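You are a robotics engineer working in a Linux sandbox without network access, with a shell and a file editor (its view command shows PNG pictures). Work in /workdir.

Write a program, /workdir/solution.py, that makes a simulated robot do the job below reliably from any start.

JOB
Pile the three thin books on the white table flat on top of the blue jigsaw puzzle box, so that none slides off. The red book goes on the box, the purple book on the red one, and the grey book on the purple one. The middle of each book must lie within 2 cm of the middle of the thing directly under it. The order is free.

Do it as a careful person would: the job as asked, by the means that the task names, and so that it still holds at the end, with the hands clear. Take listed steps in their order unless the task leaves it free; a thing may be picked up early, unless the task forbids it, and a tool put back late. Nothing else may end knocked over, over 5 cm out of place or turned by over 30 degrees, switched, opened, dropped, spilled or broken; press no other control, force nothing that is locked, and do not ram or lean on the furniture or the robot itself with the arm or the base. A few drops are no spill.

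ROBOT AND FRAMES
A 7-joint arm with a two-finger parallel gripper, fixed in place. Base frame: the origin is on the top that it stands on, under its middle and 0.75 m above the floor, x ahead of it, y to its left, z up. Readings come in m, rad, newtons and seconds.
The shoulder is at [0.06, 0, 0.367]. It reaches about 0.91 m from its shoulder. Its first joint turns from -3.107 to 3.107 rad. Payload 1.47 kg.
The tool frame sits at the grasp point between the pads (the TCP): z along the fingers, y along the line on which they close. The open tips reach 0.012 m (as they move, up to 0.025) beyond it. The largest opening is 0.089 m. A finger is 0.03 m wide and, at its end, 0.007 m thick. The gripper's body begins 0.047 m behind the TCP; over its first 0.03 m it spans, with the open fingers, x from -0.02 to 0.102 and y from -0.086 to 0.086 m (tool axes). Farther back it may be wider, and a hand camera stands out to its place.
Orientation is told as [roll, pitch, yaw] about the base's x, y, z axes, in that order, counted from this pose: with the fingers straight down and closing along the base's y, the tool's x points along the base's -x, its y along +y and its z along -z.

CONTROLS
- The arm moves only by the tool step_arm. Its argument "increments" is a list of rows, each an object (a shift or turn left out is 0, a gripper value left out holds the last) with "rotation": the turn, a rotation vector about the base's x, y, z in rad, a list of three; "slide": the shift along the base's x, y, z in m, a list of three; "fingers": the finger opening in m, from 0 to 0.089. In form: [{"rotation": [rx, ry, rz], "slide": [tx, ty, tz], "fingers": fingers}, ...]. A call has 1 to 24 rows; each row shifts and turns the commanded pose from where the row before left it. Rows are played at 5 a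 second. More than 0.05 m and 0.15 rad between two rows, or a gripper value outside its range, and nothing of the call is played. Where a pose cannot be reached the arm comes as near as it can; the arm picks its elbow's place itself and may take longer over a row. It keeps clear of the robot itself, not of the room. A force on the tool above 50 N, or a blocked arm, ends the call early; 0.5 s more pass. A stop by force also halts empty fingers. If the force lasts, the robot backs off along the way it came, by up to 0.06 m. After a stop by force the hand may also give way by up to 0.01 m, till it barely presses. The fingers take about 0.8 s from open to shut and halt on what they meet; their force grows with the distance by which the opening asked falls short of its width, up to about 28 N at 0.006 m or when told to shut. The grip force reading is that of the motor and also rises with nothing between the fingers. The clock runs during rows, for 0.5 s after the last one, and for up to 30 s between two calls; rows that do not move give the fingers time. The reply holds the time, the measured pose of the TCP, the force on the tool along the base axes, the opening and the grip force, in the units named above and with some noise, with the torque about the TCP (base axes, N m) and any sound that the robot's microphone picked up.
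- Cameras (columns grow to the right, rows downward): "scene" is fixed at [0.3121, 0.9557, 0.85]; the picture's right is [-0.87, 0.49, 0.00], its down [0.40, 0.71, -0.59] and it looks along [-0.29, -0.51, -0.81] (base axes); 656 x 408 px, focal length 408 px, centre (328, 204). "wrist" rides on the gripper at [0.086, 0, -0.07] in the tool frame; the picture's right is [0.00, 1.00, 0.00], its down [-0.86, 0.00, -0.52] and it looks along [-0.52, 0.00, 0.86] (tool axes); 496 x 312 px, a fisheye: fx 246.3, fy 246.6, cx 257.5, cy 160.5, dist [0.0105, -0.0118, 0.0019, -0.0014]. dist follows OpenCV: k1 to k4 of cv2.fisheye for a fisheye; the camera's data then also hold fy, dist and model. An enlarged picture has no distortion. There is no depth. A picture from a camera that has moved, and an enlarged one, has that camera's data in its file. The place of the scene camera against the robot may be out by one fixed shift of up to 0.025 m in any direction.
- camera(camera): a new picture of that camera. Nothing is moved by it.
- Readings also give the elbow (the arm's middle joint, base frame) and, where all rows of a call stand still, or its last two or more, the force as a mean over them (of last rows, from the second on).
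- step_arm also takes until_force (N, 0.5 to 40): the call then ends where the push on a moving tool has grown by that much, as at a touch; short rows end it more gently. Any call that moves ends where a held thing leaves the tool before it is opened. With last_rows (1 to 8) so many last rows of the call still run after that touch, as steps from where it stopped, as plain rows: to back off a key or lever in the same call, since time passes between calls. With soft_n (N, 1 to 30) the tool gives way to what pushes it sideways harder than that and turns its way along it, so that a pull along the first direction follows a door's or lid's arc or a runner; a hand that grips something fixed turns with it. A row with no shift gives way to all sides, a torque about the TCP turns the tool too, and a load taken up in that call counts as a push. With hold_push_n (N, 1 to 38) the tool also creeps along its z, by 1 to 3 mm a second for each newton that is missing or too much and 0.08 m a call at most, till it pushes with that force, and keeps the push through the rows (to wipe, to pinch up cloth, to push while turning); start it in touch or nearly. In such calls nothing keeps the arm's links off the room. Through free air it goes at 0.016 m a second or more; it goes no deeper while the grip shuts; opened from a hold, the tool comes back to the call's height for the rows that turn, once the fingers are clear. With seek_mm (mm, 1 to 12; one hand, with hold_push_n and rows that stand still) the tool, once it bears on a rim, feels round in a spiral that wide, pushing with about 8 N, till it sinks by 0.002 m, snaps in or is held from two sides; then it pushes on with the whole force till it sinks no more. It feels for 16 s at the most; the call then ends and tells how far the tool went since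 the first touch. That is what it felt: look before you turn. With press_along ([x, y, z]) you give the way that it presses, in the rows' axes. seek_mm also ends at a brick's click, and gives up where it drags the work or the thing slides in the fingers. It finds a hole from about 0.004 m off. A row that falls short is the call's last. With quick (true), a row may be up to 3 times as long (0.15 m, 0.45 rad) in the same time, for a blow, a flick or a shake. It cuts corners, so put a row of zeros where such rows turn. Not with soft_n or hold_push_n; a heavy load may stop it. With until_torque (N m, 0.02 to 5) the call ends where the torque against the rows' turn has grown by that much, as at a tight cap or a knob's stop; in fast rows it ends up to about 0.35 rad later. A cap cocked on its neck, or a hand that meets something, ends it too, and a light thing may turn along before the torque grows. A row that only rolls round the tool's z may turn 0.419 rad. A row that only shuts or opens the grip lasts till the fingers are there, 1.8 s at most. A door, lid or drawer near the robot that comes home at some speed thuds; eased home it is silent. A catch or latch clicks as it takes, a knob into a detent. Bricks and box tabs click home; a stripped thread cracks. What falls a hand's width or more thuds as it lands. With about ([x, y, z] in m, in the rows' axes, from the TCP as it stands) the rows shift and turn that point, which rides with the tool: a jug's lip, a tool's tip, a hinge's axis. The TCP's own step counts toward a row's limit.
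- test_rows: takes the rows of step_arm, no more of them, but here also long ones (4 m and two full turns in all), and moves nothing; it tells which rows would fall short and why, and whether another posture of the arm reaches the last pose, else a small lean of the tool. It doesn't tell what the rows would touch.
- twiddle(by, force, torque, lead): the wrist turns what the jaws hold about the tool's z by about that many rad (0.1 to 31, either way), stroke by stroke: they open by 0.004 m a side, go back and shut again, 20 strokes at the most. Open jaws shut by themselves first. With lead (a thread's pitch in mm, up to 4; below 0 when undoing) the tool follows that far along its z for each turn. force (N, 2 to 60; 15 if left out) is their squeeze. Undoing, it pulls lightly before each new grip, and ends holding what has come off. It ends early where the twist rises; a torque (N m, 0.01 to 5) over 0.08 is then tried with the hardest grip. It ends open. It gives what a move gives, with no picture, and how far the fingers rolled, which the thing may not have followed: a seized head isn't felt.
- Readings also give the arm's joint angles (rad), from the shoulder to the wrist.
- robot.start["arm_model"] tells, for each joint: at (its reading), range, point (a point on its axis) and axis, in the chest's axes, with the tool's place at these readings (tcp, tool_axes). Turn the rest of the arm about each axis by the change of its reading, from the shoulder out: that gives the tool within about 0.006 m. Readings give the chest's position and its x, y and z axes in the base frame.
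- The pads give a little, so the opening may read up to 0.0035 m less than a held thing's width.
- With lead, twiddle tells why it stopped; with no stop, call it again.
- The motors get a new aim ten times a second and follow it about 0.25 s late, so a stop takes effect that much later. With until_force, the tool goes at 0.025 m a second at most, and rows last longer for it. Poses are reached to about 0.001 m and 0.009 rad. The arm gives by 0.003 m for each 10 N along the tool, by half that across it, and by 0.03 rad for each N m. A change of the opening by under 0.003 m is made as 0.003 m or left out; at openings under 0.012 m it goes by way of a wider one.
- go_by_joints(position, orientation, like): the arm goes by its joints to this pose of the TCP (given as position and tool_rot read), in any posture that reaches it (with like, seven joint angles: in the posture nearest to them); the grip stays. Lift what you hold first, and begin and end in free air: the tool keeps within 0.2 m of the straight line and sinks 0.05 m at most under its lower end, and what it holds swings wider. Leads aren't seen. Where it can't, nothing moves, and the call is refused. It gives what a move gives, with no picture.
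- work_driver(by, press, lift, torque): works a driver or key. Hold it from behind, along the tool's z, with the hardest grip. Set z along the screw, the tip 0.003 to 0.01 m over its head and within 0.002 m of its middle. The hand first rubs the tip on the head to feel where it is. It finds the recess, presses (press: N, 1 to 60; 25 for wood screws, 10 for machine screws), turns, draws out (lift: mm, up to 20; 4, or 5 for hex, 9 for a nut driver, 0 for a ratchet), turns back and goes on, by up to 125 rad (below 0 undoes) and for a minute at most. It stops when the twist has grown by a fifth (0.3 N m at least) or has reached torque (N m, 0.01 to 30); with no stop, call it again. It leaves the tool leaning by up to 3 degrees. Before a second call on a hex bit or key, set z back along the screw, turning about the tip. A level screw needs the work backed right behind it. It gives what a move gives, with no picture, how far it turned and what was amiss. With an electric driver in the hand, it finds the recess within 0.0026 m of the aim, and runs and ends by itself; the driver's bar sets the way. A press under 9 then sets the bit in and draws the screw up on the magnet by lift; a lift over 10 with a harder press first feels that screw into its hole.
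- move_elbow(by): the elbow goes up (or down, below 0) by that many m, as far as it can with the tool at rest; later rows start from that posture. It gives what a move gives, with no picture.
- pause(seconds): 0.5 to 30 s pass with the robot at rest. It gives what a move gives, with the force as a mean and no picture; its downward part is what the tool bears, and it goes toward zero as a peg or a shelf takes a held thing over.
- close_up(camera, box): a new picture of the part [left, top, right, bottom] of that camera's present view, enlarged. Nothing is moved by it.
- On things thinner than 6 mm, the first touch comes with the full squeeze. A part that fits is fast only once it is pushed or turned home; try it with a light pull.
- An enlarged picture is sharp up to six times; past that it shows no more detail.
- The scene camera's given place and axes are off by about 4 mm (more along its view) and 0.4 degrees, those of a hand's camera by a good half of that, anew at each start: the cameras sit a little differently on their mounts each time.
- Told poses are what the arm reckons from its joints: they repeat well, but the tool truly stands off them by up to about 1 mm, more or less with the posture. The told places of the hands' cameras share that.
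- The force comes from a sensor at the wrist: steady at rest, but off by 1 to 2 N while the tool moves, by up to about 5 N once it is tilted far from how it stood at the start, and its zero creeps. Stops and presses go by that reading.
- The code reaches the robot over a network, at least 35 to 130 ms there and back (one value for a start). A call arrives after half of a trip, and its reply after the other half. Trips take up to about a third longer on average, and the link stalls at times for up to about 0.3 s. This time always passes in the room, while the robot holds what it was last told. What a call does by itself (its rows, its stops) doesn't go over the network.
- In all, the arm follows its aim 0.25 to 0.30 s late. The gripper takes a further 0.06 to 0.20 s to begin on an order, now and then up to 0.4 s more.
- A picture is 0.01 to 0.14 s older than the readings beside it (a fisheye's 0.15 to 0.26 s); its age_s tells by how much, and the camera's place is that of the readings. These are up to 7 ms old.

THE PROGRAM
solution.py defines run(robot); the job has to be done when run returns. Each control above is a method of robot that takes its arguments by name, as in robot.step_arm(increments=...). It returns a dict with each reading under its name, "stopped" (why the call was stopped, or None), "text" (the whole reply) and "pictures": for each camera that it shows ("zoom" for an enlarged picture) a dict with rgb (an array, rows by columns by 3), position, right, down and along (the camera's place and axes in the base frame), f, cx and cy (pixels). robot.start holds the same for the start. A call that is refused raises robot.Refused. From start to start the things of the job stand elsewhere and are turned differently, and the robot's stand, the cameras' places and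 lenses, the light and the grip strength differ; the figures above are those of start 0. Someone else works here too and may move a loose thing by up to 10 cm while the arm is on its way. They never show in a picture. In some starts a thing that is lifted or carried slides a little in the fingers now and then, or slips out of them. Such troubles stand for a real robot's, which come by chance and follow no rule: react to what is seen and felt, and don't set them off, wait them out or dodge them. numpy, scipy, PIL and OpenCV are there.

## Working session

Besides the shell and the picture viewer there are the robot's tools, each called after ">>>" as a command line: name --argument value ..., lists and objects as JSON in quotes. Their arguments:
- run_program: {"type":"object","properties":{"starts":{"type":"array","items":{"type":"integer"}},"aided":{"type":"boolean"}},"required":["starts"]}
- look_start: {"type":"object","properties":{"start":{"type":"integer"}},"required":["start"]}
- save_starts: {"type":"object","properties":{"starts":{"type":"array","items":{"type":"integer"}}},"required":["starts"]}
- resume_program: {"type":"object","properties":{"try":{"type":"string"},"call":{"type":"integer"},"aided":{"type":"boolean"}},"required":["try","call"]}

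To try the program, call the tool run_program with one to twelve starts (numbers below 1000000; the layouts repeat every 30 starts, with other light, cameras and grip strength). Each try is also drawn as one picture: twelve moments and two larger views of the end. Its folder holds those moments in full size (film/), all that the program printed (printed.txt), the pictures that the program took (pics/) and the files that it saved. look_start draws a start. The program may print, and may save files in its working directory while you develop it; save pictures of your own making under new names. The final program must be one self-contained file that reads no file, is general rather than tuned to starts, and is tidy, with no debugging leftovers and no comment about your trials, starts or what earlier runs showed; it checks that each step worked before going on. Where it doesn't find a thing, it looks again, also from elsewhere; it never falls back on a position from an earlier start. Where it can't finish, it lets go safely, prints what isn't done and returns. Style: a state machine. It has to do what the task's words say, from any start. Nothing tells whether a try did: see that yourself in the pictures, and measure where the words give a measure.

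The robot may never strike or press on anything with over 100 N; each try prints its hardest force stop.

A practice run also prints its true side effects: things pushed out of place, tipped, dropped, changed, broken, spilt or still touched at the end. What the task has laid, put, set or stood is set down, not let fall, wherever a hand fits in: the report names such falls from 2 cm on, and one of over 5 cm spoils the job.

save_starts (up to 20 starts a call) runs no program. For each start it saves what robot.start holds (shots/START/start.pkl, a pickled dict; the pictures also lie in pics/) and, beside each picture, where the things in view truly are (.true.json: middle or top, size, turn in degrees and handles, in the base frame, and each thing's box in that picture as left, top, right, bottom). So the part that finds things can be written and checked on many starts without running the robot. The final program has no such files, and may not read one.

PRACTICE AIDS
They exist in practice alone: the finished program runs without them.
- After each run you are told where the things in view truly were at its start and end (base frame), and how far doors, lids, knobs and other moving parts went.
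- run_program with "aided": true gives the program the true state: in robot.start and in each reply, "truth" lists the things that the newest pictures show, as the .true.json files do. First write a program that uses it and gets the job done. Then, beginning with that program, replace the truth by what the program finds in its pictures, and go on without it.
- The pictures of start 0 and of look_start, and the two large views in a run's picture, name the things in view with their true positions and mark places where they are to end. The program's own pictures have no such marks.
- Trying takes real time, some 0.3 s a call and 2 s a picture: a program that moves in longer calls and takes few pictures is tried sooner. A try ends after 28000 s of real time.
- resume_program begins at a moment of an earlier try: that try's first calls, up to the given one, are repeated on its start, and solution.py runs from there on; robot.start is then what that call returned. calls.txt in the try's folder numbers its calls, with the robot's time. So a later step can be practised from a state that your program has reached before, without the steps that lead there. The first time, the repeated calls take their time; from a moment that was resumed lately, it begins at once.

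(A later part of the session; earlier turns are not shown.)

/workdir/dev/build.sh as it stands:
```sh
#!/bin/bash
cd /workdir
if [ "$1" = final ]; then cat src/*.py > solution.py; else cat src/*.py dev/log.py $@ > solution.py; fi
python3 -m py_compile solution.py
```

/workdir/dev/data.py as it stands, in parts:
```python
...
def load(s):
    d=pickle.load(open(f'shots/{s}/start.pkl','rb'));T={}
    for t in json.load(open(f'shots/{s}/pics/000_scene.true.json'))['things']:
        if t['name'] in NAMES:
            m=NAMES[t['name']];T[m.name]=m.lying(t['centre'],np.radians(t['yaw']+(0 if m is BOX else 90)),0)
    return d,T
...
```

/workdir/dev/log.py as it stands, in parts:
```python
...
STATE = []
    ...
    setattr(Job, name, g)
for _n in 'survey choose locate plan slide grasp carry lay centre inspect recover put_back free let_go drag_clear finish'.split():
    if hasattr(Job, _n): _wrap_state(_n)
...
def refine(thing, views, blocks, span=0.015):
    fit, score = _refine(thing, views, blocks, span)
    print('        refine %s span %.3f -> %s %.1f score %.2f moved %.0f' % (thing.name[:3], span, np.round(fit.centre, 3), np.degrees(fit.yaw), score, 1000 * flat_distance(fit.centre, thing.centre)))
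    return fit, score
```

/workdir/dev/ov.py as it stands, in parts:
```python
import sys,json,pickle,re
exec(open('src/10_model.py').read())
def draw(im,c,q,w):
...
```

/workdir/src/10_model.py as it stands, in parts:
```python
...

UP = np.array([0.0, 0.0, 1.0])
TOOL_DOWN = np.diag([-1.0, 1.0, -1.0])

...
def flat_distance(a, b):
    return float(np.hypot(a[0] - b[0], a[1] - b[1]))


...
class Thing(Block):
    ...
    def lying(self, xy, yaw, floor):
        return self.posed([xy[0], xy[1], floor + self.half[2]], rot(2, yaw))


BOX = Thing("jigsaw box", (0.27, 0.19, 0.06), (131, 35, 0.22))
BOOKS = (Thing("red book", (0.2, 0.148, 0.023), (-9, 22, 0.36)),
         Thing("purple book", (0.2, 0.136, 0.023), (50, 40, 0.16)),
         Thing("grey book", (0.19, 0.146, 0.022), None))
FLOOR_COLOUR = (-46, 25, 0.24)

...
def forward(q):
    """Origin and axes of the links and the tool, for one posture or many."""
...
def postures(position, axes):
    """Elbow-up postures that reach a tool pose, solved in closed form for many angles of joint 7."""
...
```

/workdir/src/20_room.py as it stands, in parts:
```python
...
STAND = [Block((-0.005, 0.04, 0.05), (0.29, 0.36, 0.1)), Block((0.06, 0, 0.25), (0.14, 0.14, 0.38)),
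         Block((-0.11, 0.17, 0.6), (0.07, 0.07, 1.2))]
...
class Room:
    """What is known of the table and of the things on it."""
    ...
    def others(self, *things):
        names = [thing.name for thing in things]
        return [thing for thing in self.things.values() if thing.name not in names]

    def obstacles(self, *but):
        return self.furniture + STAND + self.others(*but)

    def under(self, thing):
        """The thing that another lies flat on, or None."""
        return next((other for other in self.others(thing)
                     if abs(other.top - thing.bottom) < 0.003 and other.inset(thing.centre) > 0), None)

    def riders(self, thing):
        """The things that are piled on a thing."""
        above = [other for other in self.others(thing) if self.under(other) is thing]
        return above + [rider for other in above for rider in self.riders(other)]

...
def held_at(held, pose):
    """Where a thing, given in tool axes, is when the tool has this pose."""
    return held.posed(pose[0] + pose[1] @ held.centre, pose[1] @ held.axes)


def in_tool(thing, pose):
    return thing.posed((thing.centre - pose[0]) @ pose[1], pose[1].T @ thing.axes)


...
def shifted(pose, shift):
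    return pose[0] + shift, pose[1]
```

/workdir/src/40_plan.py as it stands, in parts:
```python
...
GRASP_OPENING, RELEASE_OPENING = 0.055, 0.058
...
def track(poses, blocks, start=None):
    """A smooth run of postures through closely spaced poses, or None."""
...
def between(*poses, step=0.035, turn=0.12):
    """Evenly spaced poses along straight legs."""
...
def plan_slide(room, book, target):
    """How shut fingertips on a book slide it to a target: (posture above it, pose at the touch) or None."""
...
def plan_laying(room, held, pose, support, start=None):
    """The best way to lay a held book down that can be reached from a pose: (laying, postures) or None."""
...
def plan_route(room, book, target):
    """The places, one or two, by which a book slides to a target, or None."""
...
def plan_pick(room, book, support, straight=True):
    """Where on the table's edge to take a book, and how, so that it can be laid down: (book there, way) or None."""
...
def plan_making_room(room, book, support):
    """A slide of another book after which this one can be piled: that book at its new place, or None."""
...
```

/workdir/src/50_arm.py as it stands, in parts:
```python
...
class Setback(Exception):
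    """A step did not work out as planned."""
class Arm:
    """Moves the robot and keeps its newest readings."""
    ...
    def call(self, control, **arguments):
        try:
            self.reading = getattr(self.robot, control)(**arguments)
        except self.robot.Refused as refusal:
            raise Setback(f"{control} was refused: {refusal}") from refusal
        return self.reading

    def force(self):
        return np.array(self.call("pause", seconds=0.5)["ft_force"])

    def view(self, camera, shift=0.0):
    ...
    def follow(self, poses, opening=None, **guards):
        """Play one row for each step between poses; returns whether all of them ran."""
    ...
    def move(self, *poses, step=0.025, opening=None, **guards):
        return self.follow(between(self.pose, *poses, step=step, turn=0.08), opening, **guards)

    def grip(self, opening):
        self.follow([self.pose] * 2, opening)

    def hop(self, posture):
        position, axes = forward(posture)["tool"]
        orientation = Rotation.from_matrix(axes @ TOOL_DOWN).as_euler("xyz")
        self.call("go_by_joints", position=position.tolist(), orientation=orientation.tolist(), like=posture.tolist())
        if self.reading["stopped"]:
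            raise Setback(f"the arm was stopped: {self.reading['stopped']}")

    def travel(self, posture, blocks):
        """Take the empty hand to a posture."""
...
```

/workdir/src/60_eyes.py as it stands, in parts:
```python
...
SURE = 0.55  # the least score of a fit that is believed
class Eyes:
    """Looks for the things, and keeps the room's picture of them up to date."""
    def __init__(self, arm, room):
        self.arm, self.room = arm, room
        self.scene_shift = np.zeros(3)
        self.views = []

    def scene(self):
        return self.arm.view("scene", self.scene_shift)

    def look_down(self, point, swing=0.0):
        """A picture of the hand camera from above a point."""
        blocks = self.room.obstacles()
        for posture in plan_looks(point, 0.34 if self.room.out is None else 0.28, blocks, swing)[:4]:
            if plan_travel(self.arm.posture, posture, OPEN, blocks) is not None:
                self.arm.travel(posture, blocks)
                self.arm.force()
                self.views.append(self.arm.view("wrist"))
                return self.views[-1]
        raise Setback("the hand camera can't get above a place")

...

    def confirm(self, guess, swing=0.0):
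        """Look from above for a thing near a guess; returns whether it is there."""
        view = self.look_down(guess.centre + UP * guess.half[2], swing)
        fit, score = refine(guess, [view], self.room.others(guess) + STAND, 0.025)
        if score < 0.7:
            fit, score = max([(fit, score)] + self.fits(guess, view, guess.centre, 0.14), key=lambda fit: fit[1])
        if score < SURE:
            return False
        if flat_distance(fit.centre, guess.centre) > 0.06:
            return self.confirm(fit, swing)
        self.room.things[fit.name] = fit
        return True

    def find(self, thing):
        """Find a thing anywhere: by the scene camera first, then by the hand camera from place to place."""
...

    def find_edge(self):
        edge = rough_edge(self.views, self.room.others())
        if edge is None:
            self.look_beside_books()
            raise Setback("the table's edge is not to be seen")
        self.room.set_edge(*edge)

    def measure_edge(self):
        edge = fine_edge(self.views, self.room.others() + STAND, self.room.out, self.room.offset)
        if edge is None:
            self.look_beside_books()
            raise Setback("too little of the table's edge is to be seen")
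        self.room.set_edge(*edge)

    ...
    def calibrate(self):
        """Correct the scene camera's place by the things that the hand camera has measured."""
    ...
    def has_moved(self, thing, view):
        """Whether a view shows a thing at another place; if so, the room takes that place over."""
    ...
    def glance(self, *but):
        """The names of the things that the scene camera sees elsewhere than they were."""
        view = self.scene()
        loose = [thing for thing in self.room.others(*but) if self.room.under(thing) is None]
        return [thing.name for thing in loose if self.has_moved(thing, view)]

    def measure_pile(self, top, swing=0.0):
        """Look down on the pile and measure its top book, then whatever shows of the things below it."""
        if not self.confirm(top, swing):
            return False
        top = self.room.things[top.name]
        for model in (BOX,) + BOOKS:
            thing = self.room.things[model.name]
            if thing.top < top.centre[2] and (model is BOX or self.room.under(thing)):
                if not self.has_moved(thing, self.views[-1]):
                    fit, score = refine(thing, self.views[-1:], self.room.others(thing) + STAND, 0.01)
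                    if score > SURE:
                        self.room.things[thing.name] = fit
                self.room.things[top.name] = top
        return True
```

```bash
cd /workdir; cat > src/70_job.py <<'E'

# ---------------------------------------------------------------- the state machine

PRESS_FORCE = 10.0
CENTRED, NEARLY_CENTRED, TOLERANCE = 0.007, 0.015, 0.02
MOST_SETBACKS, MOST_STEPS = 14, 200


class Job:
    """The states of the job; each does one step and returns the state that follows."""

    def __init__(self, robot):
        self.arm, self.room = Arm(robot), Room()
        self.eyes = Eyes(self.arm, self.room)
        self.rank = 0  # of the book in work
        self.setbacks, self.centrings = 0, [0] * len(BOOKS)
        self.target = self.way = self.laying = self.empty = None
        self.held = None  # the book between the fingers, in tool axes
        self.trail = []  # the postures by which it has been carried
        self.way_out = []  # the poses by which the empty hand gets clear
        self.surveyed = self.inspected = False

    @property
    def book(self):
        return self.room.things[BOOKS[self.rank].name]

    @property
    def support(self):
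        return self.room.things[PILE[self.rank].name]

    def run(self):
        state = self.survey
        for _ in range(MOST_STEPS):
            try:
                state = state()
            except Setback as setback:
                print(f"{state.__name__}: {setback}")
                self.setbacks += 1
                self.eyes.change_side()
                state = self.recover if self.setbacks <= MOST_SETBACKS else None
            if state is None:
                break
        self.let_go()
        self.report()

    # -------- looking and deciding

    def survey(self):
        for thing in BOOKS[:2] + (BOX,):
            if thing.name not in self.room.things:
                self.eyes.find(thing)
        self.eyes.find_edge()
        self.eyes.find(BOOKS[2])
        self.eyes.measure_edge()
        self.eyes.calibrate()
        self.surveyed = True
        return self.choose

    def choose(self):
        """Go on with the lowest book that is not yet in its place."""
        for self.rank in range(len(BOOKS)):
            if self.room.under(self.book) is not self.support:
                return self.locate
            fussy = self.centrings[self.rank] < 3 and not self.room.riders(self.book)
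            if flat_distance(self.book.centre, self.support.centre) > (CENTRED if fussy else NEARLY_CENTRED):
                return self.centre
        return None if self.inspected else self.inspect

    def locate(self):
        self.eyes.update(self.book)
        moved = self.eyes.glance(self.book)
        if self.room.under(self.book) is self.support:
            return self.choose
        return self.review if moved else self.plan

    def plan(self):
        room, book = self.room, self.book
        pick = plan_pick(room, book, self.support) or plan_pick(room, book, self.support, straight=False)
        if pick is not None and pick[0] is book:
            self.way = pick[1]
            return self.grasp
        route = pick and plan_route(room, book, pick[0])
        self.target = route[0] if route else plan_making_room(room, book, self.support)
        if self.target is None:
            raise Setback(f"there is no way to bring the {book.name} to the pile")
        return self.slide

    def review(self):
        """Measure the box and what is piled on it afresh."""
        self.eyes.glance()
        self.eyes.measure_pile()
        return self.choose

    def inspect(self):
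        self.eyes.change_side()
        self.eyes.measure_pile()
        self.inspected = True
        return self.choose

    # -------- sliding

    def slide(self):
        """Slide the book toward the table's edge, or another one out of its way."""
        self.press_and_slide(self.target)
        if self.target.name != self.book.name:
            self.eyes.update(self.room.things[self.target.name])
        return self.locate

    def centre(self):
        self.centrings[self.rank] += 1
        self.press_and_slide(self.book.lying(self.support.centre, self.book.yaw, self.support.top))
        self.eyes.measure_pile()
        return self.choose

    def press_and_slide(self, target):
        arm, room = self.arm, self.room
        book = room.things[target.name]
        plan = plan_slide(room, book, target)
        if plan is None:
            raise Setback(f"the fingertips can't slide the {book.name}")
        posture, touch = plan
        self.inspected = False
        arm.travel(posture, room.obstacles())
        arm.grip(0.0)
        self.way_out = [shifted(touch, 0.05 * UP)]
        missed = arm.move(shifted(touch, -0.007 * UP), step=0.004, until_force=4)
        if missed or abs(arm.pose[0][2] - touch[0][2]) > 0.005:
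            raise Setback(f"the fingertips did not meet the {book.name}")
        if self.eyes.has_moved(book, arm.view("wrist")) or self.eyes.glance():
            raise Setback("something has been moved")
        start, shift = arm.pose, (target.centre - book.centre) * LEVEL
        press = {"hold_push_n": PRESS_FORCE, "press_along": [0, 0, -1]}
        slid = arm.follow([start] * 3 + between(start, shifted(start, shift), step=0.009), **press)
        rest = (start[0] + shift - arm.pose[0]) * LEVEL
        if slid and 0.002 < np.linalg.norm(rest) < 0.02:
            arm.follow(between(start, shifted(start, rest), step=0.009), **press)
        room.move(book, book.moved((arm.pose[0] - start[0]) * LEVEL))
        self.way_out = [shifted(arm.pose, 0.05 * UP)]
        self.withdraw()

    def withdraw(self):
        way_out, self.way_out = self.way_out, []
        for pose in way_out:
            self.arm.move(pose, step=0.015)

    # -------- carrying

    def grasp(self):
        arm, room, book = self.arm, self.room, self.book
        above, before, at = self.way
        way, blocks = between(at, before, above), room.obstacles(book)
        onward = plan_laying(room, in_tool(book, at), at, self.support)[1]
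        run = track(way, blocks, onward[0]) or track(way, blocks)
        if run is None:
            raise Setback(f"the hand can't get to the {book.name}")
        arm.grip(GRASP_OPENING)
        arm.travel(run[-1], room.obstacles())
        self.way_out = [above]
        if not arm.move(before):
            raise Setback("the hand met something beside the table")
        self.way_out = [before, above]
        if not arm.move(at, step=0.005, until_force=6):
            raise Setback(f"the fingers met something on their way to the {book.name}")
        self.empty = arm.load()
        if self.eyes.glance():
            raise Setback("something has been moved")
        arm.grip(0.0)
        self.held, self.trail = in_tool(book, arm.pose), [arm.posture]
        self.check_grip()
        return self.lift

    def lift(self):
        """Lift the book a little, and feel whether it hangs in the fingers as planned."""
        self.arm.move(shifted(self.arm.pose, 0.015 * UP), step=0.005)
        force, moment = self.arm.load() - self.empty
        self.check_grip()
        lever = self.book.centre - self.arm.pose[0]
        if not 2.0 < -force[2] < 8.0 or flat_distance(np.cross(moment, UP) / -force[2], lever) > 0.035:
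            raise Setback(f"the {self.held.name} does not hang in the fingers as it should")
        return self.carry

    def is_holding(self):
        return self.held is not None and abs(self.arm.opening - 2 * self.held.half[2]) < 0.005

    def check_grip(self):
        if not self.is_holding():
            raise Setback(f"the {self.held.name} is not between the fingers")
        self.room.things[self.held.name] = held_at(self.held, self.arm.pose)

    def convey(self, run):
        """Take the held book through a run of postures."""
        arm = self.arm
        for first in range(0, len(run) - 1, 5):
            if np.abs(run[first] - arm.posture).max() > 0.15:
                arm.hop(run[first])
            arrived = arm.move(*[forward(posture)["tool"] for posture in run[first + 1:first + 6]], step=0.02)
            self.check_grip()
            if not arrived:
                raise Setback(f"the way with the {self.held.name} was stopped")

    def carry(self):
        arm, room = self.arm, self.room
        plan = (plan_laying(room, self.held, arm.pose, self.support, arm.posture)
                or plan_laying(room, self.held, arm.pose, self.support))
        if plan is None:
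            raise Setback(f"there is no way to lay the {self.held.name} down")
        self.laying, run = plan
        self.trail += run
        self.convey(run)
        return self.carry if self.eyes.glance(self.held) else self.lay

    def lay(self):
        """Lower the book until its far side rests on the pile, then open slowly to let the near side down."""
        arm, laying = self.arm, self.laying
        hanging = arm.load()[0][2]
        for sink in (0.001, 0.003, 0.005, 0.007):
            arm.move(shifted(laying.pose, -sink * UP), step=0.003, until_force=8)
            resting = arm.load()[0][2] > hanging + 1.0
            self.check_grip()
            if resting:
                break
        if not resting or arm.pose[0][2] > laying.pose[0][2] + 0.006:
            raise Setback(f"the {self.held.name} did not meet the {self.support.name} where it should")
        if self.eyes.glance(self.held):
            arm.move(laying.hover, step=0.005)
            return self.carry
        for opening in (0.034, 0.046, RELEASE_OPENING):
            arm.grip(opening)
        if arm.load()[0][2] < self.empty[0][2] - 1.5:
            arm.grip(0.0)
            raise Setback(f"the {self.held.name} stays on the lower finger")
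        self.room.things[self.held.name], self.held = laying.book, None
        self.way_out = [laying.away, laying.clear]
        self.withdraw()
        self.eyes.measure_pile()
        return self.choose

    # -------- after a setback

    def recover(self):
        if self.is_holding():
            return self.put_back
        if self.held is not None:
            return self.search
        self.withdraw()
        return self.review if self.surveyed else self.survey

    def put_back(self):
        """Take the held book back the way it came, and leave it where it was taken."""
        arm = self.arm
        here = np.linalg.norm(forward(self.trail)["tool"][0] - arm.pose[0], axis=1).argmin()
        self.convey(self.trail[max(here, 1):0:-1])
        arm.move(forward(self.trail[0])["tool"], step=0.003, until_force=8)
        self.check_grip()
        arm.grip(GRASP_OPENING)
        self.room.things[self.held.name], self.held = self.book.lying(self.book.centre, self.book.yaw, 0.0), None
        return self.recover

    def search(self):
        """Get the hand clear after a book has slipped out of it, and find that book."""
        arm, room = self.arm, self.room
        book, self.held = held_at(self.held, arm.pose), None
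        room.things[book.name] = book.lying(book.centre, book.yaw, 0.0)
        arm.view("scene"), arm.view("wrist")
        if flat_distance(arm.pose[0], self.way[2][0]) > 0.02:
            self.way_out = [shifted(arm.pose, 0.07 * UP)]
        self.withdraw()
        self.eyes.update(self.book)
        return self.review

    def let_go(self):
        """End with an empty hand that is clear of things, as far as that can be done without letting one fall."""
        try:
            if self.is_holding():
                self.put_back()
            self.withdraw()
        except Setback as setback:
            print(f"let_go: {setback}")

    def report(self):
        things, faults = self.room.things, []
        for book, support in zip(BOOKS, PILE):
            book, support = things.get(book.name, book), things.get(support.name, support)
            if not self.surveyed or self.room.under(book) is not support:
                faults.append(f"the {book.name} does not lie on the {support.name}")
            elif flat_distance(book.centre, support.centre) > TOLERANCE:
                faults.append(f"the {book.name} is off the middle of the {support.name}")
        if not faults and not self.inspected:
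            faults.append("the pile has not been checked")
        print("Not done: " + "; ".join(faults) + "." if faults else "Done: the three books are piled on the box.")


def run(robot):
    Job(robot).run()
E
python3 - <<'E'
def sub(f,a,b):
    s=open(f).read();assert s.count(a)==1,(f,a,s.count(a));open(f,'w').write(s.replace(a,b))
sub('src/10_model.py','UP = np.array([0.0, 0.0, 1.0])\n','UP, LEVEL = np.array([0.0, 0.0, 1.0]), np.array([1.0, 1.0, 0.0])\n')
sub('src/10_model.py','FLOOR_COLOUR =','PILE = (BOX,) + BOOKS\nFLOOR_COLOUR =')
sub('src/50_arm.py','''    def force(self):
        return np.array(self.call("pause", seconds=0.5)["ft_force"])
''','''    def load(self):
        """The force and the moment on the tool, at rest."""
        reading = self.call("pause", seconds=0.5)
        return np.array([reading["ft_force"], reading["moment"]])
''')
f='src/60_eyes.py'
sub(f,'''        self.views = []
''','''        self.views = []
        self.swings = [0.0, 1.2, -1.2]

    def change_side(self):
        """Take the next looks from another side."""
        self.swings.append(self.swings.pop(0))
''')
sub(f,'def look_down(self, point, swing=0.0):','def look_down(self, point):')
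sub(f,'blocks, swing)[:4]','blocks, self.swings[0])[:4]')
sub(f,'self.arm.force()','self.arm.load()')
sub(f,'def confirm(self, guess, swing=0.0):','def confirm(self, guess):')
sub(f,'guess.half[2], swing)','guess.half[2])')
sub(f,'self.confirm(fit, swing)','self.confirm(fit)')
sub(f,'''    def find_edge(self):''','''    def update(self, thing):
        if not self.confirm(thing):
            self.find(thing)

    def find_edge(self):''')
s=open(f).read()
s=s[:s.index('    def measure_pile')]+'''    def measure_pile(self):
        """Look down on the pile and measure its top, then whatever shows of the things below that."""
        box = self.room.things[BOX.name]
        *below, top = sorted([box] + self.room.riders(box), key=lambda thing: thing.top)
        if not self.confirm(top):
            self.find(top)
            raise Setback(f"the {top.name} was not where it should be")
        top, view = self.room.things[top.name], self.views[-1]
        for name in [thing.name for thing in below]:
            thing = self.room.things[name]
            if not self.has_moved(thing, view):
                fit, score = refine(thing, [view], self.room.others(thing) + STAND, 0.01)
                if score > SURE:
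                    self.room.things[name] = fit
            self.room.things[top.name] = top
'''
open(f,'w').write(s)
sub('dev/log.py',"'survey choose locate plan slide grasp carry lay centre inspect recover put_back free let_go drag_clear finish'","'survey locate plan slide grasp lift carry lay centre inspect review recover put_back search slide_off let_go'")
E
cat > dev/sum.sh <<'E'
#!/bin/bash
# compact summary of a run
for d in "$@"; do echo "== $d $(grep -v refine $d/printed.txt | grep '^    [ 0-9]' | grep -v picture | tail -1 | awk '{print $1}') s"; grep '^STATE' $d/printed.txt | awk '{printf "%s ", substr($2,1,4)}' ; echo; grep -v '^  ' $d/printed.txt | grep -v '^STATE' | cut -c1-200; grep SOUND $d/printed.txt | sed 's/ p\[.*SOUND/ /' | cut -c1-160; done
E
chmod +x dev/sum.sh; dev/build.sh; echo ok
```

```text
ok
```

>>> run_program --starts '[2,3,4,5,6,8]' --aided true

```text
start 2: the program ran to its end; ended at 434 s after 268 calls; force stops 0; side effects: none; picture: runs/011_start2/film.png
truly, at the start (base frame, m): book mountain roads middle [0.467, 0.241, 0.012], turned 135.0 degrees; box of jigsaw puzzle middle [0.228, 0.407, 0.03], turned -3.0 degrees; book garden stories middle [0.29, 0.064, 0.012], turned 135.0 degrees; book desert cooking middle [0.647, 0.421, 0.011], turned 135.0 degrees
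truly, at the end (base frame, m): book mountain roads middle [0.234, 0.41, 0.071], turned -174.0 degrees; box of jigsaw puzzle middle [0.228, 0.407, 0.03], turned -3.0 degrees; book garden stories middle [0.269, 0.417, 0.094], turned -180.0 degrees; book desert cooking middle [0.269, 0.418, 0.117], turned -180.0 degrees
34, 0.41, 0.071], 90), ('jig', [0.228, 0.407, 0.03], 0), ('pur', [0.269, 0.417, 0.094], 90), ('gre', [0.269, 0.418, 0.117], 90)]
        refine gre span 0.025 -> [0.268 0.42  0.117] 85.5 score 0.87 moved 0
        refine jig span 0.006 -> [0.261 0.417 0.03 ] 2.1 score 0.00 moved 2
        refine jig span 0.010 -> [0.27  0.398 0.03 ] -4.1 score 0.00 moved 19
        refine red span 0.006 -> [0.269 0.417 0.072] 82.8 score 0.00 moved 0
        refine red span 0.010 -> [0.269 0.417 0.072] 82.8 score 0.00 moved 0
        refine pur span 0.006 -> [0.267 0.419 0.094] -2.9 score 0.00 moved 0
        refine pur span 0.010 -> [0.267 0.419 0.094] -2.9 score 0.00 moved 0
  END centre cpu 0.7 red[0.269 0.417 0.072] 83 err[35  7  1] pur[0.267 0.419 0.094] -3 err[-2  2  0] jig[0.26  0.415 0.03 ] -3 err[32  8  0] gre[0.268 0.42  0.117] 85 err[-1  2  0]
STATE inspect 2
    432.8 go_by_joints {'dq': 0.02} p[0.2434, 0.3706, 0.3121] r[0.004, 0.37, -2.032] F[-1.0, 0.8, -0.2] M[-0.1, -0.15, -0.08] w0.0000 g19 q[1.09, -0.41, 0.02, 2.62, 0.01, 0.56, -0.0] 
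    433.8 pause {} p[0.2432, 0.3706, 0.3121] r[0.004, 0.368, -2.032] F[-1.2, 0.9, -0.5] M[-0.09, -0.17, -0.09] w0.0000 g19 q[1.09, -0.41, 0.02, 2.62, 0.01, 0.56, 0.0] 
      picture 71 wrist [('red', [0.234, 0.41, 0.071], 90), ('jig', [0.228, 0.407, 0.03], 0), ('pur', [0.269, 0.417, 0.094], 90), ('gre', [0.269, 0.418, 0.117], 90)]
        refine gre span 0.025 -> [0.268 0.417 0.117] 85.6 score 0.89 moved 3
        refine jig span 0.006 -> [0.257 0.405 0.03 ] -2.3 score 0.00 moved 11
        refine jig span 0.025 -> [0.226 0.406 0.03 ] -3.2 score 0.38 moved 2
        refine jig span 0.025 -> [0.184 0.367 0.03 ] -93.6 score 0.11 moved 9
        refine jig span 0.010 -> [0.257 0.405 0.03 ] -2.3 score 0.00 moved 11
        refine red span 0.006 -> [0.269 0.417 0.072] 82.8 score 0.00 moved 0
        refine red span 0.010 -> [0.269 0.417 0.072] 82.8 score 0.00 moved 0
        refine pur span 0.006 -> [0.267 0.419 0.094] -2.9 score 0.00 moved 0
        refine pur span 0.010 -> [0.267 0.419 0.094] -2.9 score 0.00 moved 0
  END inspect cpu 0.5 red[0.269 0.417 0.072] 83 err[35  7  1] pur[0.267 0.419 0.094] -3 err[-2  2  0] jig[0.26  0.415 0.03 ] -3 err[32  8  0] gre[0.268 0.417 0.117] 86 err[-1 -1  0]
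STATE let_go 2
  END let_go cpu 0.0 red[0.269 0.417 0.072] 83 err[35  7  1] pur[0.267 0.419 0.094] -3 err[-2  2  0] jig[0.26  0.415 0.03 ] -3 err[32  8  0] gre[0.268 0.417 0.117] 86 err[-1 -1  0]
Done: the three books are piled on the box.

start 3: the program ran to its end; ended at 606 s after 420 calls; force stops 0; side effects: none; picture: runs/011_start3/film.png
truly, at the start (base frame, m): book mountain roads middle [0.502, 0.205, 0.012], turned 135.0 degrees; box of jigsaw puzzle middle [0.392, 0.445, 0.03], turned -24.0 degrees; book garden stories middle [0.325, 0.028, 0.012], turned 135.0 degrees; book desert cooking middle [0.682, 0.386, 0.011], turned 135.0 degrees
truly, at the end (base frame, m): book mountain roads middle [0.407, 0.45, 0.071], turned -22.0 degrees; box of jigsaw puzzle middle [0.393, 0.446, 0.03], turned -24.0 degrees; book garden stories middle [0.401, 0.445, 0.094], turned -27.0 degrees; book desert cooking middle [0.405, 0.447, 0.117], turned -27.0 degrees
, -2.218] F[-0.5, -0.2, -0.5] M[0.05, -0.1, -0.02] w0.0000 g22 q[0.9, -0.07, 0.02, 2.3, -0.0, 0.55, 0.0] 
      picture 111 wrist [('red', [0.407, 0.45, 0.071], 90), ('jig', [0.393, 0.446, 0.03], 0), ('pur', [0.401, 0.445, 0.094], 90), ('gre', [0.405, 0.447, 0.117], 90)]
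        refine gre span 0.025 -> [0.404 0.451 0.117] -25.0 score 0.93 moved 2
        refine jig span 0.006 -> [0.393 0.449 0.03 ] -24.6 score 0.31 moved 1
        refine jig span 0.010 -> [0.393 0.449 0.03 ] -24.6 score 0.31 moved 1
        refine red span 0.006 -> [0.406 0.453 0.072] 77.5 score 0.03 moved 1
        refine red span 0.010 -> [0.405 0.454 0.072] 76.5 score 0.03 moved 1
        refine pur span 0.006 -> [0.402 0.446 0.094] 165.4 score 0.00 moved 4
        refine pur span 0.010 -> [0.402 0.446 0.094] 165.6 score 0.00 moved 4
  END centre cpu 0.9 red[0.406 0.453 0.072] 77 err[-1  3  1] pur[0.4   0.449 0.094] 165 err[-1  4  0] jig[0.393 0.449 0.03 ] -24 err[0 3 0] gre[0.404 0.451 0.117] -25 err[-1  4  0]
STATE inspect 2
    604.7 go_by_joints {'dq': 0.05} p[0.4253, 0.3996, 0.3129] r[0.003, 0.37, -1.174] F[-0.4, 0.1, -0.4] M[-0.01, -0.04, -0.03] w0.0000 g23 q[0.73, 0.17, -0.02, 1.93, 0.44, 0.97, -1.5] 
    605.8 pause {} p[0.4252, 0.3998, 0.3129] r[0.002, 0.37, -1.176] F[-0.7, -0.1, -0.3] M[0.02, -0.09, -0.06] w0.0000 g23 q[0.73, 0.17, -0.02, 1.93, 0.44, 0.96, -1.5] 
      picture 112 wrist [('red', [0.407, 0.45, 0.071], 90), ('jig', [0.393, 0.446, 0.03], 0), ('pur', [0.401, 0.445, 0.094], 90), ('gre', [0.405, 0.447, 0.117], 90)]
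        refine gre span 0.025 -> [0.401 0.45  0.117] -24.8 score 0.93 moved 3
        refine jig span 0.006 -> [0.389 0.447 0.03 ] -25.0 score 0.22 moved 4
        refine jig span 0.010 -> [0.39  0.448 0.03 ] -24.5 score 0.21 moved 3
        refine red span 0.006 -> [0.404 0.454 0.072] 77.1 score 0.05 moved 2
        refine red span 0.010 -> [0.404 0.454 0.072] 77.2 score 0.05 moved 2
        refine pur span 0.006 -> [0.392 0.439 0.094] 159.8 score 0.00 moved 13
        refine pur span 0.010 -> [0.387 0.437 0.094] 156.5 score 0.00 moved 17
  END inspect cpu 0.6 red[0.406 0.453 0.072] 77 err[-1  3  1] pur[0.4   0.449 0.094] 165 err[-1  4  0] jig[0.393 0.449 0.03 ] -24 err[0 3 0] gre[0.401 0.45  0.117] -25 err[-4  3  0]
STATE let_go 2
  END let_go cpu 0.0 red[0.406 0.453 0.072] 77 err[-1  3  1] pur[0.4   0.449 0.094] 165 err[-1  4  0] jig[0.393 0.449 0.03 ] -24 err[0 3 0] gre[0.401 0.45  0.117] -25 err[-4  3  0]
Done: the three books are piled on the box.

start 4: the program ran to its end; ended at 102 s after 64 calls; force stops 0; side effects: none; picture: runs/011_start4/film.png
truly, at the start (base frame, m): book mountain roads middle [0.55, 0.16, 0.012], turned -90.0 degrees; box of jigsaw puzzle middle [0.553, -0.26, 0.03], turned -124.0 degrees; book garden stories middle [0.8, 0.16, 0.012], turned -90.0 degrees; book desert cooking middle [0.295, 0.16, 0.011], turned -90.0 degrees
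truly, at the end (base frame, m): book mountain roads middle [0.55, 0.16, 0.012], turned -90.0 degrees; box of jigsaw puzzle middle [0.553, -0.26, 0.03], turned -124.0 degrees; book garden stories middle [0.8, 0.16, 0.012], turned -90.0 degrees; book desert cooking middle [0.295, 0.16, 0.011], turned -90.0 degrees
492, 0.2551] r[0.0, 0.363, -2.883] F[0.2, 0.4, 0.0] M[-0.06, 0.03, -0.05] w0.0888 g0 q[0.22, 0.25, 0.04, 2.08, -0.02, 0.45, 0.02] 
      picture 21 wrist [('red', [0.55, 0.16, 0.012], 90), ('jig', [0.553, -0.26, 0.03], 0), ('pur', [0.8, 0.16, 0.012], 90), ('gre', [0.295, 0.16, 0.011], 90)]
  END survey cpu 1.2 red[0.552 0.163 0.012] -0 err[ 2  3 -1] pur[0.802 0.163 0.012] -0 err[ 2  3 -1] jig[ 0.556 -0.259  0.03 ] 56 err[3 1 0]
survey: the table's edge is not to be seen
STATE recover 0
  END recover cpu 0.0 red[0.552 0.163 0.012] -0 err[ 2  3 -1] pur[0.802 0.163 0.012] -0 err[ 2  3 -1] jig[ 0.556 -0.259  0.03 ] 56 err[3 1 0]
STATE survey 0
     94.5 go_by_joints {'dq': 0.02} p[0.6627, 0.1093, 0.2559] r[0.003, 0.365, -1.836] F[0.5, 0.4, 0.1] M[-0.05, 0.07, 0.0] w0.0888 g0 q[0.02, 0.46, 0.07, 1.7, 0.4, 0.9, -1.46] 
     95.6 pause {} p[0.6622, 0.1097, 0.2551] r[0.003, 0.365, -1.838] F[0.3, 0.6, 0.3] M[-0.08, 0.06, -0.01] w0.0888 g0 q[0.02, 0.46, 0.07, 1.7, 0.4, 0.9, -1.46] 
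      picture 22 wrist [('red', [0.55, 0.16, 0.012], 90), ('jig', [0.553, -0.26, 0.03], 0), ('pur', [0.8, 0.16, 0.012], 90), ('gre', [0.295, 0.16, 0.011], 90)]
  END survey cpu 1.1 red[0.552 0.163 0.012] -0 err[ 2  3 -1] pur[0.802 0.163 0.012] -0 err[ 2  3 -1] jig[ 0.556 -0.259  0.03 ] 56 err[3 1 0]
survey: the table's edge is not to be seen
STATE recover 0
  END recover cpu 0.0 red[0.552 0.163 0.012] -0 err[ 2  3 -1] pur[0.802 0.163 0.012] -0 err[ 2  3 -1] jig[ 0.556 -0.259  0.03 ] 56 err[3 1 0]
STATE survey 0
    101.1 go_by_joints {'dq': 0.02} p[0.6375, 0.2021, 0.2557] r[0.002, 0.37, 2.354] F[-0.2, -0.1, -0.5] M[-0.01, -0.05, -0.03] w0.0888 g0 q[0.43, 0.46, 0.02, 1.69, -0.46, 0.92, 1.5] 
    102.2 pause {} p[0.6376, 0.2021, 0.2556] r[0.002, 0.37, 2.354] F[-0.3, 0.0, -0.5] M[-0.02, -0.05, -0.03] w0.0888 g0 q[0.43, 0.46, 0.02, 1.69, -0.46, 0.92, 1.5] 
      picture 23 wrist [('red', [0.55, 0.16, 0.012], 90), ('jig', [0.553, -0.26, 0.03], 0), ('pur', [0.8, 0.16, 0.012], 90), ('gre', [0.295, 0.16, 0.011], 90)]
  END survey cpu 1.1 red[0.552 0.163 0.012] -0 err[ 2  3 -1] pur[0.802 0.163 0.012] -0 err[ 2  3 -1] jig[ 0.556 -0.259  0.03 ] 56 err[3 1 0]
survey: the table's edge is not to be seen
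STATE let_go 0
  END let_go cpu 0.0 red[0.552 0.163 0.012] -0 err[ 2  3 -1] pur[0.802 0.163 0.012] -0 err[ 2  3 -1] jig[ 0.556 -0.259  0.03 ] 56 err[3 1 0]
Not done: the red book does not lie on the jigsaw box; the purple book does not lie on the red book; the grey book does not lie on the purple book.

start 5: the program ran to its end; ended at 296 s after 212 calls; force stops 0; side effects: none; picture: runs/011_start5/film.png
truly, at the start (base frame, m): book mountain roads middle [0.26, 0.45, 0.012], turned 180.0 degrees; box of jigsaw puzzle middle [0.032, 0.669, 0.03], turned -78.0 degrees; book garden stories middle [0.26, 0.2, 0.012], turned 180.0 degrees; book desert cooking middle [0.26, 0.705, 0.011], turned 180.0 degrees
truly, at the end (base frame, m): book mountain roads middle [0.032, 0.671, 0.071], turned -178.0 degrees; box of jigsaw puzzle middle [0.032, 0.669, 0.03], turned -78.0 degrees; book garden stories middle [0.032, 0.67, 0.094], turned -106.0 degrees; book desert cooking middle [0.032, 0.672, 0.117], turned -106.0 degrees
truly, parts that move: hand vacuum power button slides from 0 (shut) to 2 (open) mm: -0 at the start, -0 to -0 on the way, -0 at the end
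 0.22] 
      picture 52 wrist [('red', [0.032, 0.671, 0.071], 90), ('jig', [0.032, 0.669, 0.03], 0), ('pur', [0.032, 0.67, 0.094], 90), ('gre', [0.032, 0.672, 0.117], 90)]
        refine gre span 0.025 -> [0.027 0.672 0.117] 53.5 score 0.84 moved 1
        refine jig span 0.006 -> [0.027 0.669 0.03 ] -77.8 score 0.68 moved 1
        refine jig span 0.025 -> [0.027 0.669 0.03 ] -77.7 score 0.68 moved 1
        refine jig span 0.010 -> [0.027 0.669 0.03 ] -77.7 score 0.68 moved 1
        refine red span 0.006 -> [0.027 0.671 0.072] -104.8 score 0.00 moved 0
        refine red span 0.010 -> [0.027 0.671 0.072] -104.8 score 0.00 moved 0
        refine pur span 0.006 -> [0.028 0.671 0.094] -126.8 score 0.00 moved 0
        refine pur span 0.010 -> [0.028 0.671 0.094] -126.8 score 0.00 moved 0
  END centre cpu 0.9 red[0.028 0.671 0.072] -104 err[-4  0  1] pur[0.028 0.671 0.094] -127 err[-4  1  0] jig[0.027 0.669 0.03 ] -78 err[-5  0  0] gre[0.027 0.672 0.117] 54 err[-5  0  0]
STATE inspect 2
    295.2 go_by_joints {'dq': 0.04} p[0.0765, 0.6469, 0.3115] r[-0.001, 0.363, -0.473] F[-0.1, 0.1, -0.9] M[0.01, 0.02, -0.02] w0.0000 g21 q[1.29, 0.53, 0.19, 1.43, 0.28, 1.07, -1.33] 
    296.3 pause {} p[0.0766, 0.6468, 0.3117] r[-0.001, 0.363, -0.475] F[-0.2, 0.0, -0.9] M[0.03, 0.0, -0.02] w0.0000 g20 q[1.29, 0.53, 0.19, 1.43, 0.28, 1.07, -1.33] 
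      picture 53 wrist [('red', [0.032, 0.671, 0.071], 90), ('jig', [0.032, 0.669, 0.03], 0), ('pur', [0.032, 0.67, 0.094], 90), ('gre', [0.032, 0.672, 0.117], 90)]
        refine gre span 0.025 -> [0.028 0.669 0.117] 53.6 score 0.89 moved 2
        refine jig span 0.006 -> [0.028 0.667 0.03 ] -77.4 score 0.58 moved 3
        refine jig span 0.010 -> [0.028 0.667 0.03 ] -77.6 score 0.58 moved 3
        refine red span 0.006 -> [0.029 0.675 0.072] -104.9 score 0.00 moved 4
        refine red span 0.010 -> [0.028 0.669 0.072] -104.6 score 0.00 moved 2
        refine pur span 0.006 -> [0.028 0.671 0.094] -126.8 score 0.00 moved 0
        refine pur span 0.010 -> [0.028 0.671 0.094] -126.8 score 0.00 moved 0
  END inspect cpu 0.5 red[0.028 0.671 0.072] -104 err[-4  0  1] pur[0.028 0.671 0.094] -127 err[-4  1  0] jig[0.028 0.667 0.03 ] -78 err[-4 -2  0] gre[0.028 0.669 0.117] 54 err[-4 -3  0]
STATE let_go 2
  END let_go cpu 0.0 red[0.028 0.671 0.072] -104 err[-4  0  1] pur[0.028 0.671 0.094] -127 err[-4  1  0] jig[0.028 0.667 0.03 ] -78 err[-4 -2  0] gre[0.028 0.669 0.117] 54 err[-4 -3  0]
Done: the three books are piled on the box.

start 6: the program ran to its end; ended at 300 s after 209 calls; force stops 0; side effects: none; picture: runs/011_start6/film.png
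truly, at the start (base frame, m): book mountain roads middle [0.502, 0.205, 0.012], turned 135.0 degrees; box of jigsaw puzzle middle [0.387, 0.546, 0.03], turned -114.0 degrees; book garden stories middle [0.325, 0.028, 0.012], turned 135.0 degrees; book desert cooking middle [0.682, 0.386, 0.011], turned 135.0 degrees
truly, at the end (base frame, m): book mountain roads middle [0.39, 0.546, 0.071], turned 143.0 degrees; box of jigsaw puzzle middle [0.387, 0.546, 0.03], turned -114.0 degrees; book garden stories middle [0.393, 0.544, 0.094], turned -112.0 degrees; book desert cooking middle [0.389, 0.547, 0.117], turned -112.0 degrees; lid middle [0.092, 0.757, 0.159], turned 45.0 degrees
truly, parts that move: hand vacuum power button slides from 0 (shut) to 2 (open) mm: -0 at the start, -0 to -0 on the way, -0 at the end
1] r[0.0, 0.365, -2.112] F[-1.0, 0.7, -0.2] M[-0.1, -0.14, -0.07] w0.0000 g16 q[1.01, 0.16, 0.03, 2.01, -0.01, 0.6, 0.01] 
      picture 52 wrist [('red', [0.39, 0.546, 0.071], 90), ('jig', [0.387, 0.546, 0.03], 0), ('pur', [0.393, 0.544, 0.094], 90), ('gre', [0.389, 0.547, 0.117], 90)]
        refine gre span 0.025 -> [0.388 0.548 0.117] 42.1 score 0.89 moved 1
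        refine jig span 0.006 -> [0.386 0.546 0.03 ] 65.9 score 0.57 moved 0
        refine jig span 0.010 -> [0.386 0.546 0.03 ] 65.9 score 0.57 moved 0
        refine red span 0.006 -> [0.389 0.547 0.072] 62.0 score 0.00 moved 1
        refine red span 0.010 -> [0.39  0.547 0.072] 62.3 score 0.00 moved 1
        refine pur span 0.006 -> [0.392 0.545 0.094] 45.1 score 0.00 moved 0
        refine pur span 0.010 -> [0.392 0.545 0.094] 45.1 score 0.00 moved 0
  END centre cpu 0.7 red[0.389 0.547 0.072] 62 err[-1  1  1] pur[0.392 0.545 0.094] 45 err[-1  1  0] jig[0.386 0.546 0.03 ] 66 err[-1  0  0] gre[0.388 0.548 0.117] 42 err[-1  1  0]
STATE inspect 2
    299.1 go_by_joints {'dq': 0.07} p[0.4147, 0.4999, 0.312] r[0.003, 0.368, -1.061] F[-0.5, 0.4, -0.2] M[-0.07, -0.06, -0.02] w0.0000 g16 q[0.73, 0.4, 0.14, 1.62, 0.34, 1.02, -1.39] 
    300.2 pause {} p[0.4149, 0.4996, 0.3118] r[0.003, 0.368, -1.065] F[-0.2, 0.2, -0.3] M[-0.02, -0.01, 0.0] w0.0000 g16 q[0.73, 0.4, 0.14, 1.62, 0.34, 1.02, -1.39] 
      picture 53 wrist [('red', [0.39, 0.546, 0.071], 90), ('jig', [0.387, 0.546, 0.03], 0), ('pur', [0.393, 0.544, 0.094], 90), ('gre', [0.389, 0.547, 0.117], 90)]
        refine gre span 0.025 -> [0.387 0.546 0.117] 42.3 score 0.87 moved 2
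        refine jig span 0.006 -> [0.386 0.546 0.03 ] 65.9 score 0.51 moved 1
        refine jig span 0.010 -> [0.386 0.546 0.03 ] 66.0 score 0.51 moved 1
        refine red span 0.006 -> [0.389 0.547 0.072] 61.4 score 0.00 moved 0
        refine red span 0.010 -> [0.389 0.547 0.072] 61.4 score 0.00 moved 0
        refine pur span 0.006 -> [0.392 0.545 0.094] 45.1 score 0.00 moved 0
        refine pur span 0.010 -> [0.392 0.545 0.094] 45.1 score 0.00 moved 0
  END inspect cpu 0.5 red[0.389 0.547 0.072] 62 err[-1  1  1] pur[0.392 0.545 0.094] 45 err[-1  1  0] jig[0.386 0.546 0.03 ] 66 err[-1  0  0] gre[0.387 0.546 0.117] 42 err[-2 -1  0]
STATE let_go 2
  END let_go cpu 0.0 red[0.389 0.547 0.072] 62 err[-1  1  1] pur[0.392 0.545 0.094] 45 err[-1  1  0] jig[0.386 0.546 0.03 ] 66 err[-1  0  0] gre[0.387 0.546 0.117] 42 err[-2 -1  0]
Done: the three books are piled on the box.

start 8: the program ran to its end; ended at 371 s after 279 calls; force stops 0; side effects: none; picture: runs/011_start8/film.png
truly, at the start (base frame, m): book mountain roads middle [0.502, 0.205, 0.012], turned 135.0 degrees; box of jigsaw puzzle middle [0.302, 0.51, 0.03], turned -56.0 degrees; book garden stories middle [0.325, 0.028, 0.012], turned 135.0 degrees; book desert cooking middle [0.682, 0.386, 0.011], turned 135.0 degrees
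truly, at the end (base frame, m): book mountain roads middle [0.303, 0.506, 0.071], turned 52.0 degrees; box of jigsaw puzzle middle [0.302, 0.51, 0.03], turned -56.0 degrees; book garden stories middle [0.272, 0.428, 0.094], turned 53.0 degrees; book desert cooking middle [0.682, 0.386, 0.011], turned 135.0 degrees; lid middle [0.092, 0.757, 0.159], turned 45.0 degrees; paint can middle [0.092, 0.757, 0.079], turned 45.0 degrees; white sample tile middle [-0.057, 0.622, 0.02], turned -48.0 degrees; white sample tile middle [-0.057, 0.622, 0.012], turned -47.0 degrees; white sample tile middle [-0.057, 0.622, 0.004], turned -42.0 degrees
e jig span 0.010 -> [0.304 0.511 0.03 ] -55.9 score 0.76 moved 11
        refine red span 0.006 -> [0.304 0.507 0.072] 29.9 score 0.88 moved 12
        refine red span 0.010 -> [0.304 0.507 0.072] 29.8 score 0.88 moved 12
  END review cpu 0.3 red[0.304 0.507 0.072] 30 err[1 1 1] pur[0.275 0.429 0.094] 5 err[3 2 0] jig[0.304 0.511 0.03 ] -56 err[2 1 0] gre[0.682 0.387 0.011] 45 err[0 1 0]
STATE centre 1
    364.8 go_by_joints {'dq': 0.0} p[0.278, 0.4554, 0.1826] r[0.0, 0.173, -2.023] F[0.3, -0.7, 0.0] M[0.1, 0.05, 0.0] w0.0000 g17 q[1.16, 0.24, -0.04, 2.26, 0.02, 0.47, -0.0] 
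    365.6 step_arm {'n': 1} p[0.2781, 0.4558, 0.1826] r[0.0, 0.173, -2.025] F[0.1, -0.2, -0.2] M[0.04, 0.01, -0.02] w0.0000 g17 q[1.16, 0.24, -0.04, 2.26, 0.01, 0.47, -0.0] 
    369.3 step_arm {'until_force': 4, 'n': 15} p[0.2787, 0.4559, 0.1324] r[0.0, 0.171, -2.025] F[0.1, 0.0, 0.0] M[-0.01, 0.0, -0.02] w0.0000 g16 q[1.15, 0.36, -0.02, 2.27, 0.02, 0.34, -0.0] STOP stopped in row 15: the force on the tool changed by as much as was asked; the commanded pose now lies on the row's line, as far along as the tool got
      picture 92 wrist [('red', [0.303, 0.506, 0.071], 90), ('jig', [0.302, 0.51, 0.03], 0), ('pur', [0.272, 0.428, 0.094], 90), ('gre', [0.682, 0.386, 0.011], 90)]
        refine pur span 0.006 -> [0.272 0.434 0.094] 5.2 score 0.84 moved 5
      picture 93 scene [('red', [0.303, 0.506, 0.071], 90), ('jig', [0.302, 0.51, 0.03], 0), ('pur', [0.272, 0.428, 0.094], 90), ('gre', [0.682, 0.386, 0.011], 90)]
        refine jig span 0.006 -> [0.293 0.506 0.03 ] -55.5 score 0.00 moved 12
        refine jig span 0.025 -> [0.312 0.519 0.03 ] -55.7 score 0.72 moved 3
        refine jig span 0.025 -> [0.257 0.529 0.03 ] -145.8 score 0.50 moved 3
        refine gre span 0.006 -> [0.682 0.389 0.011] 45.0 score 0.89 moved 1
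  END centre cpu 0.4 red[0.312 0.514 0.072] 30 err[9 8 1] pur[0.284 0.437 0.094] 5 err[12  9  0] jig[0.312 0.519 0.03 ] -56 err[10  9  0] gre[0.682 0.387 0.011] 45 err[0 1 0]
centre: something has been moved
STATE let_go 1
    371.1 step_arm {'n': 4} p[0.2778, 0.4556, 0.1823] r[-0.002, 0.178, -2.03] F[0.2, -0.2, 0.0] M[0.02, 0.03, -0.02] w0.0000 g17 q[1.14, 0.24, -0.02, 2.26, 0.01, 0.46, 0.0] 
  END let_go cpu 0.0 red[0.312 0.514 0.072] 30 err[9 8 1] pur[0.284 0.437 0.094] 5 err[12  9  0] jig[0.312 0.519 0.03 ] -56 err[10  9  0] gre[0.682 0.387 0.011] 45 err[0 1 0]
Not done: the purple book is off the middle of the red book; the grey book does not lie on the purple book.
```

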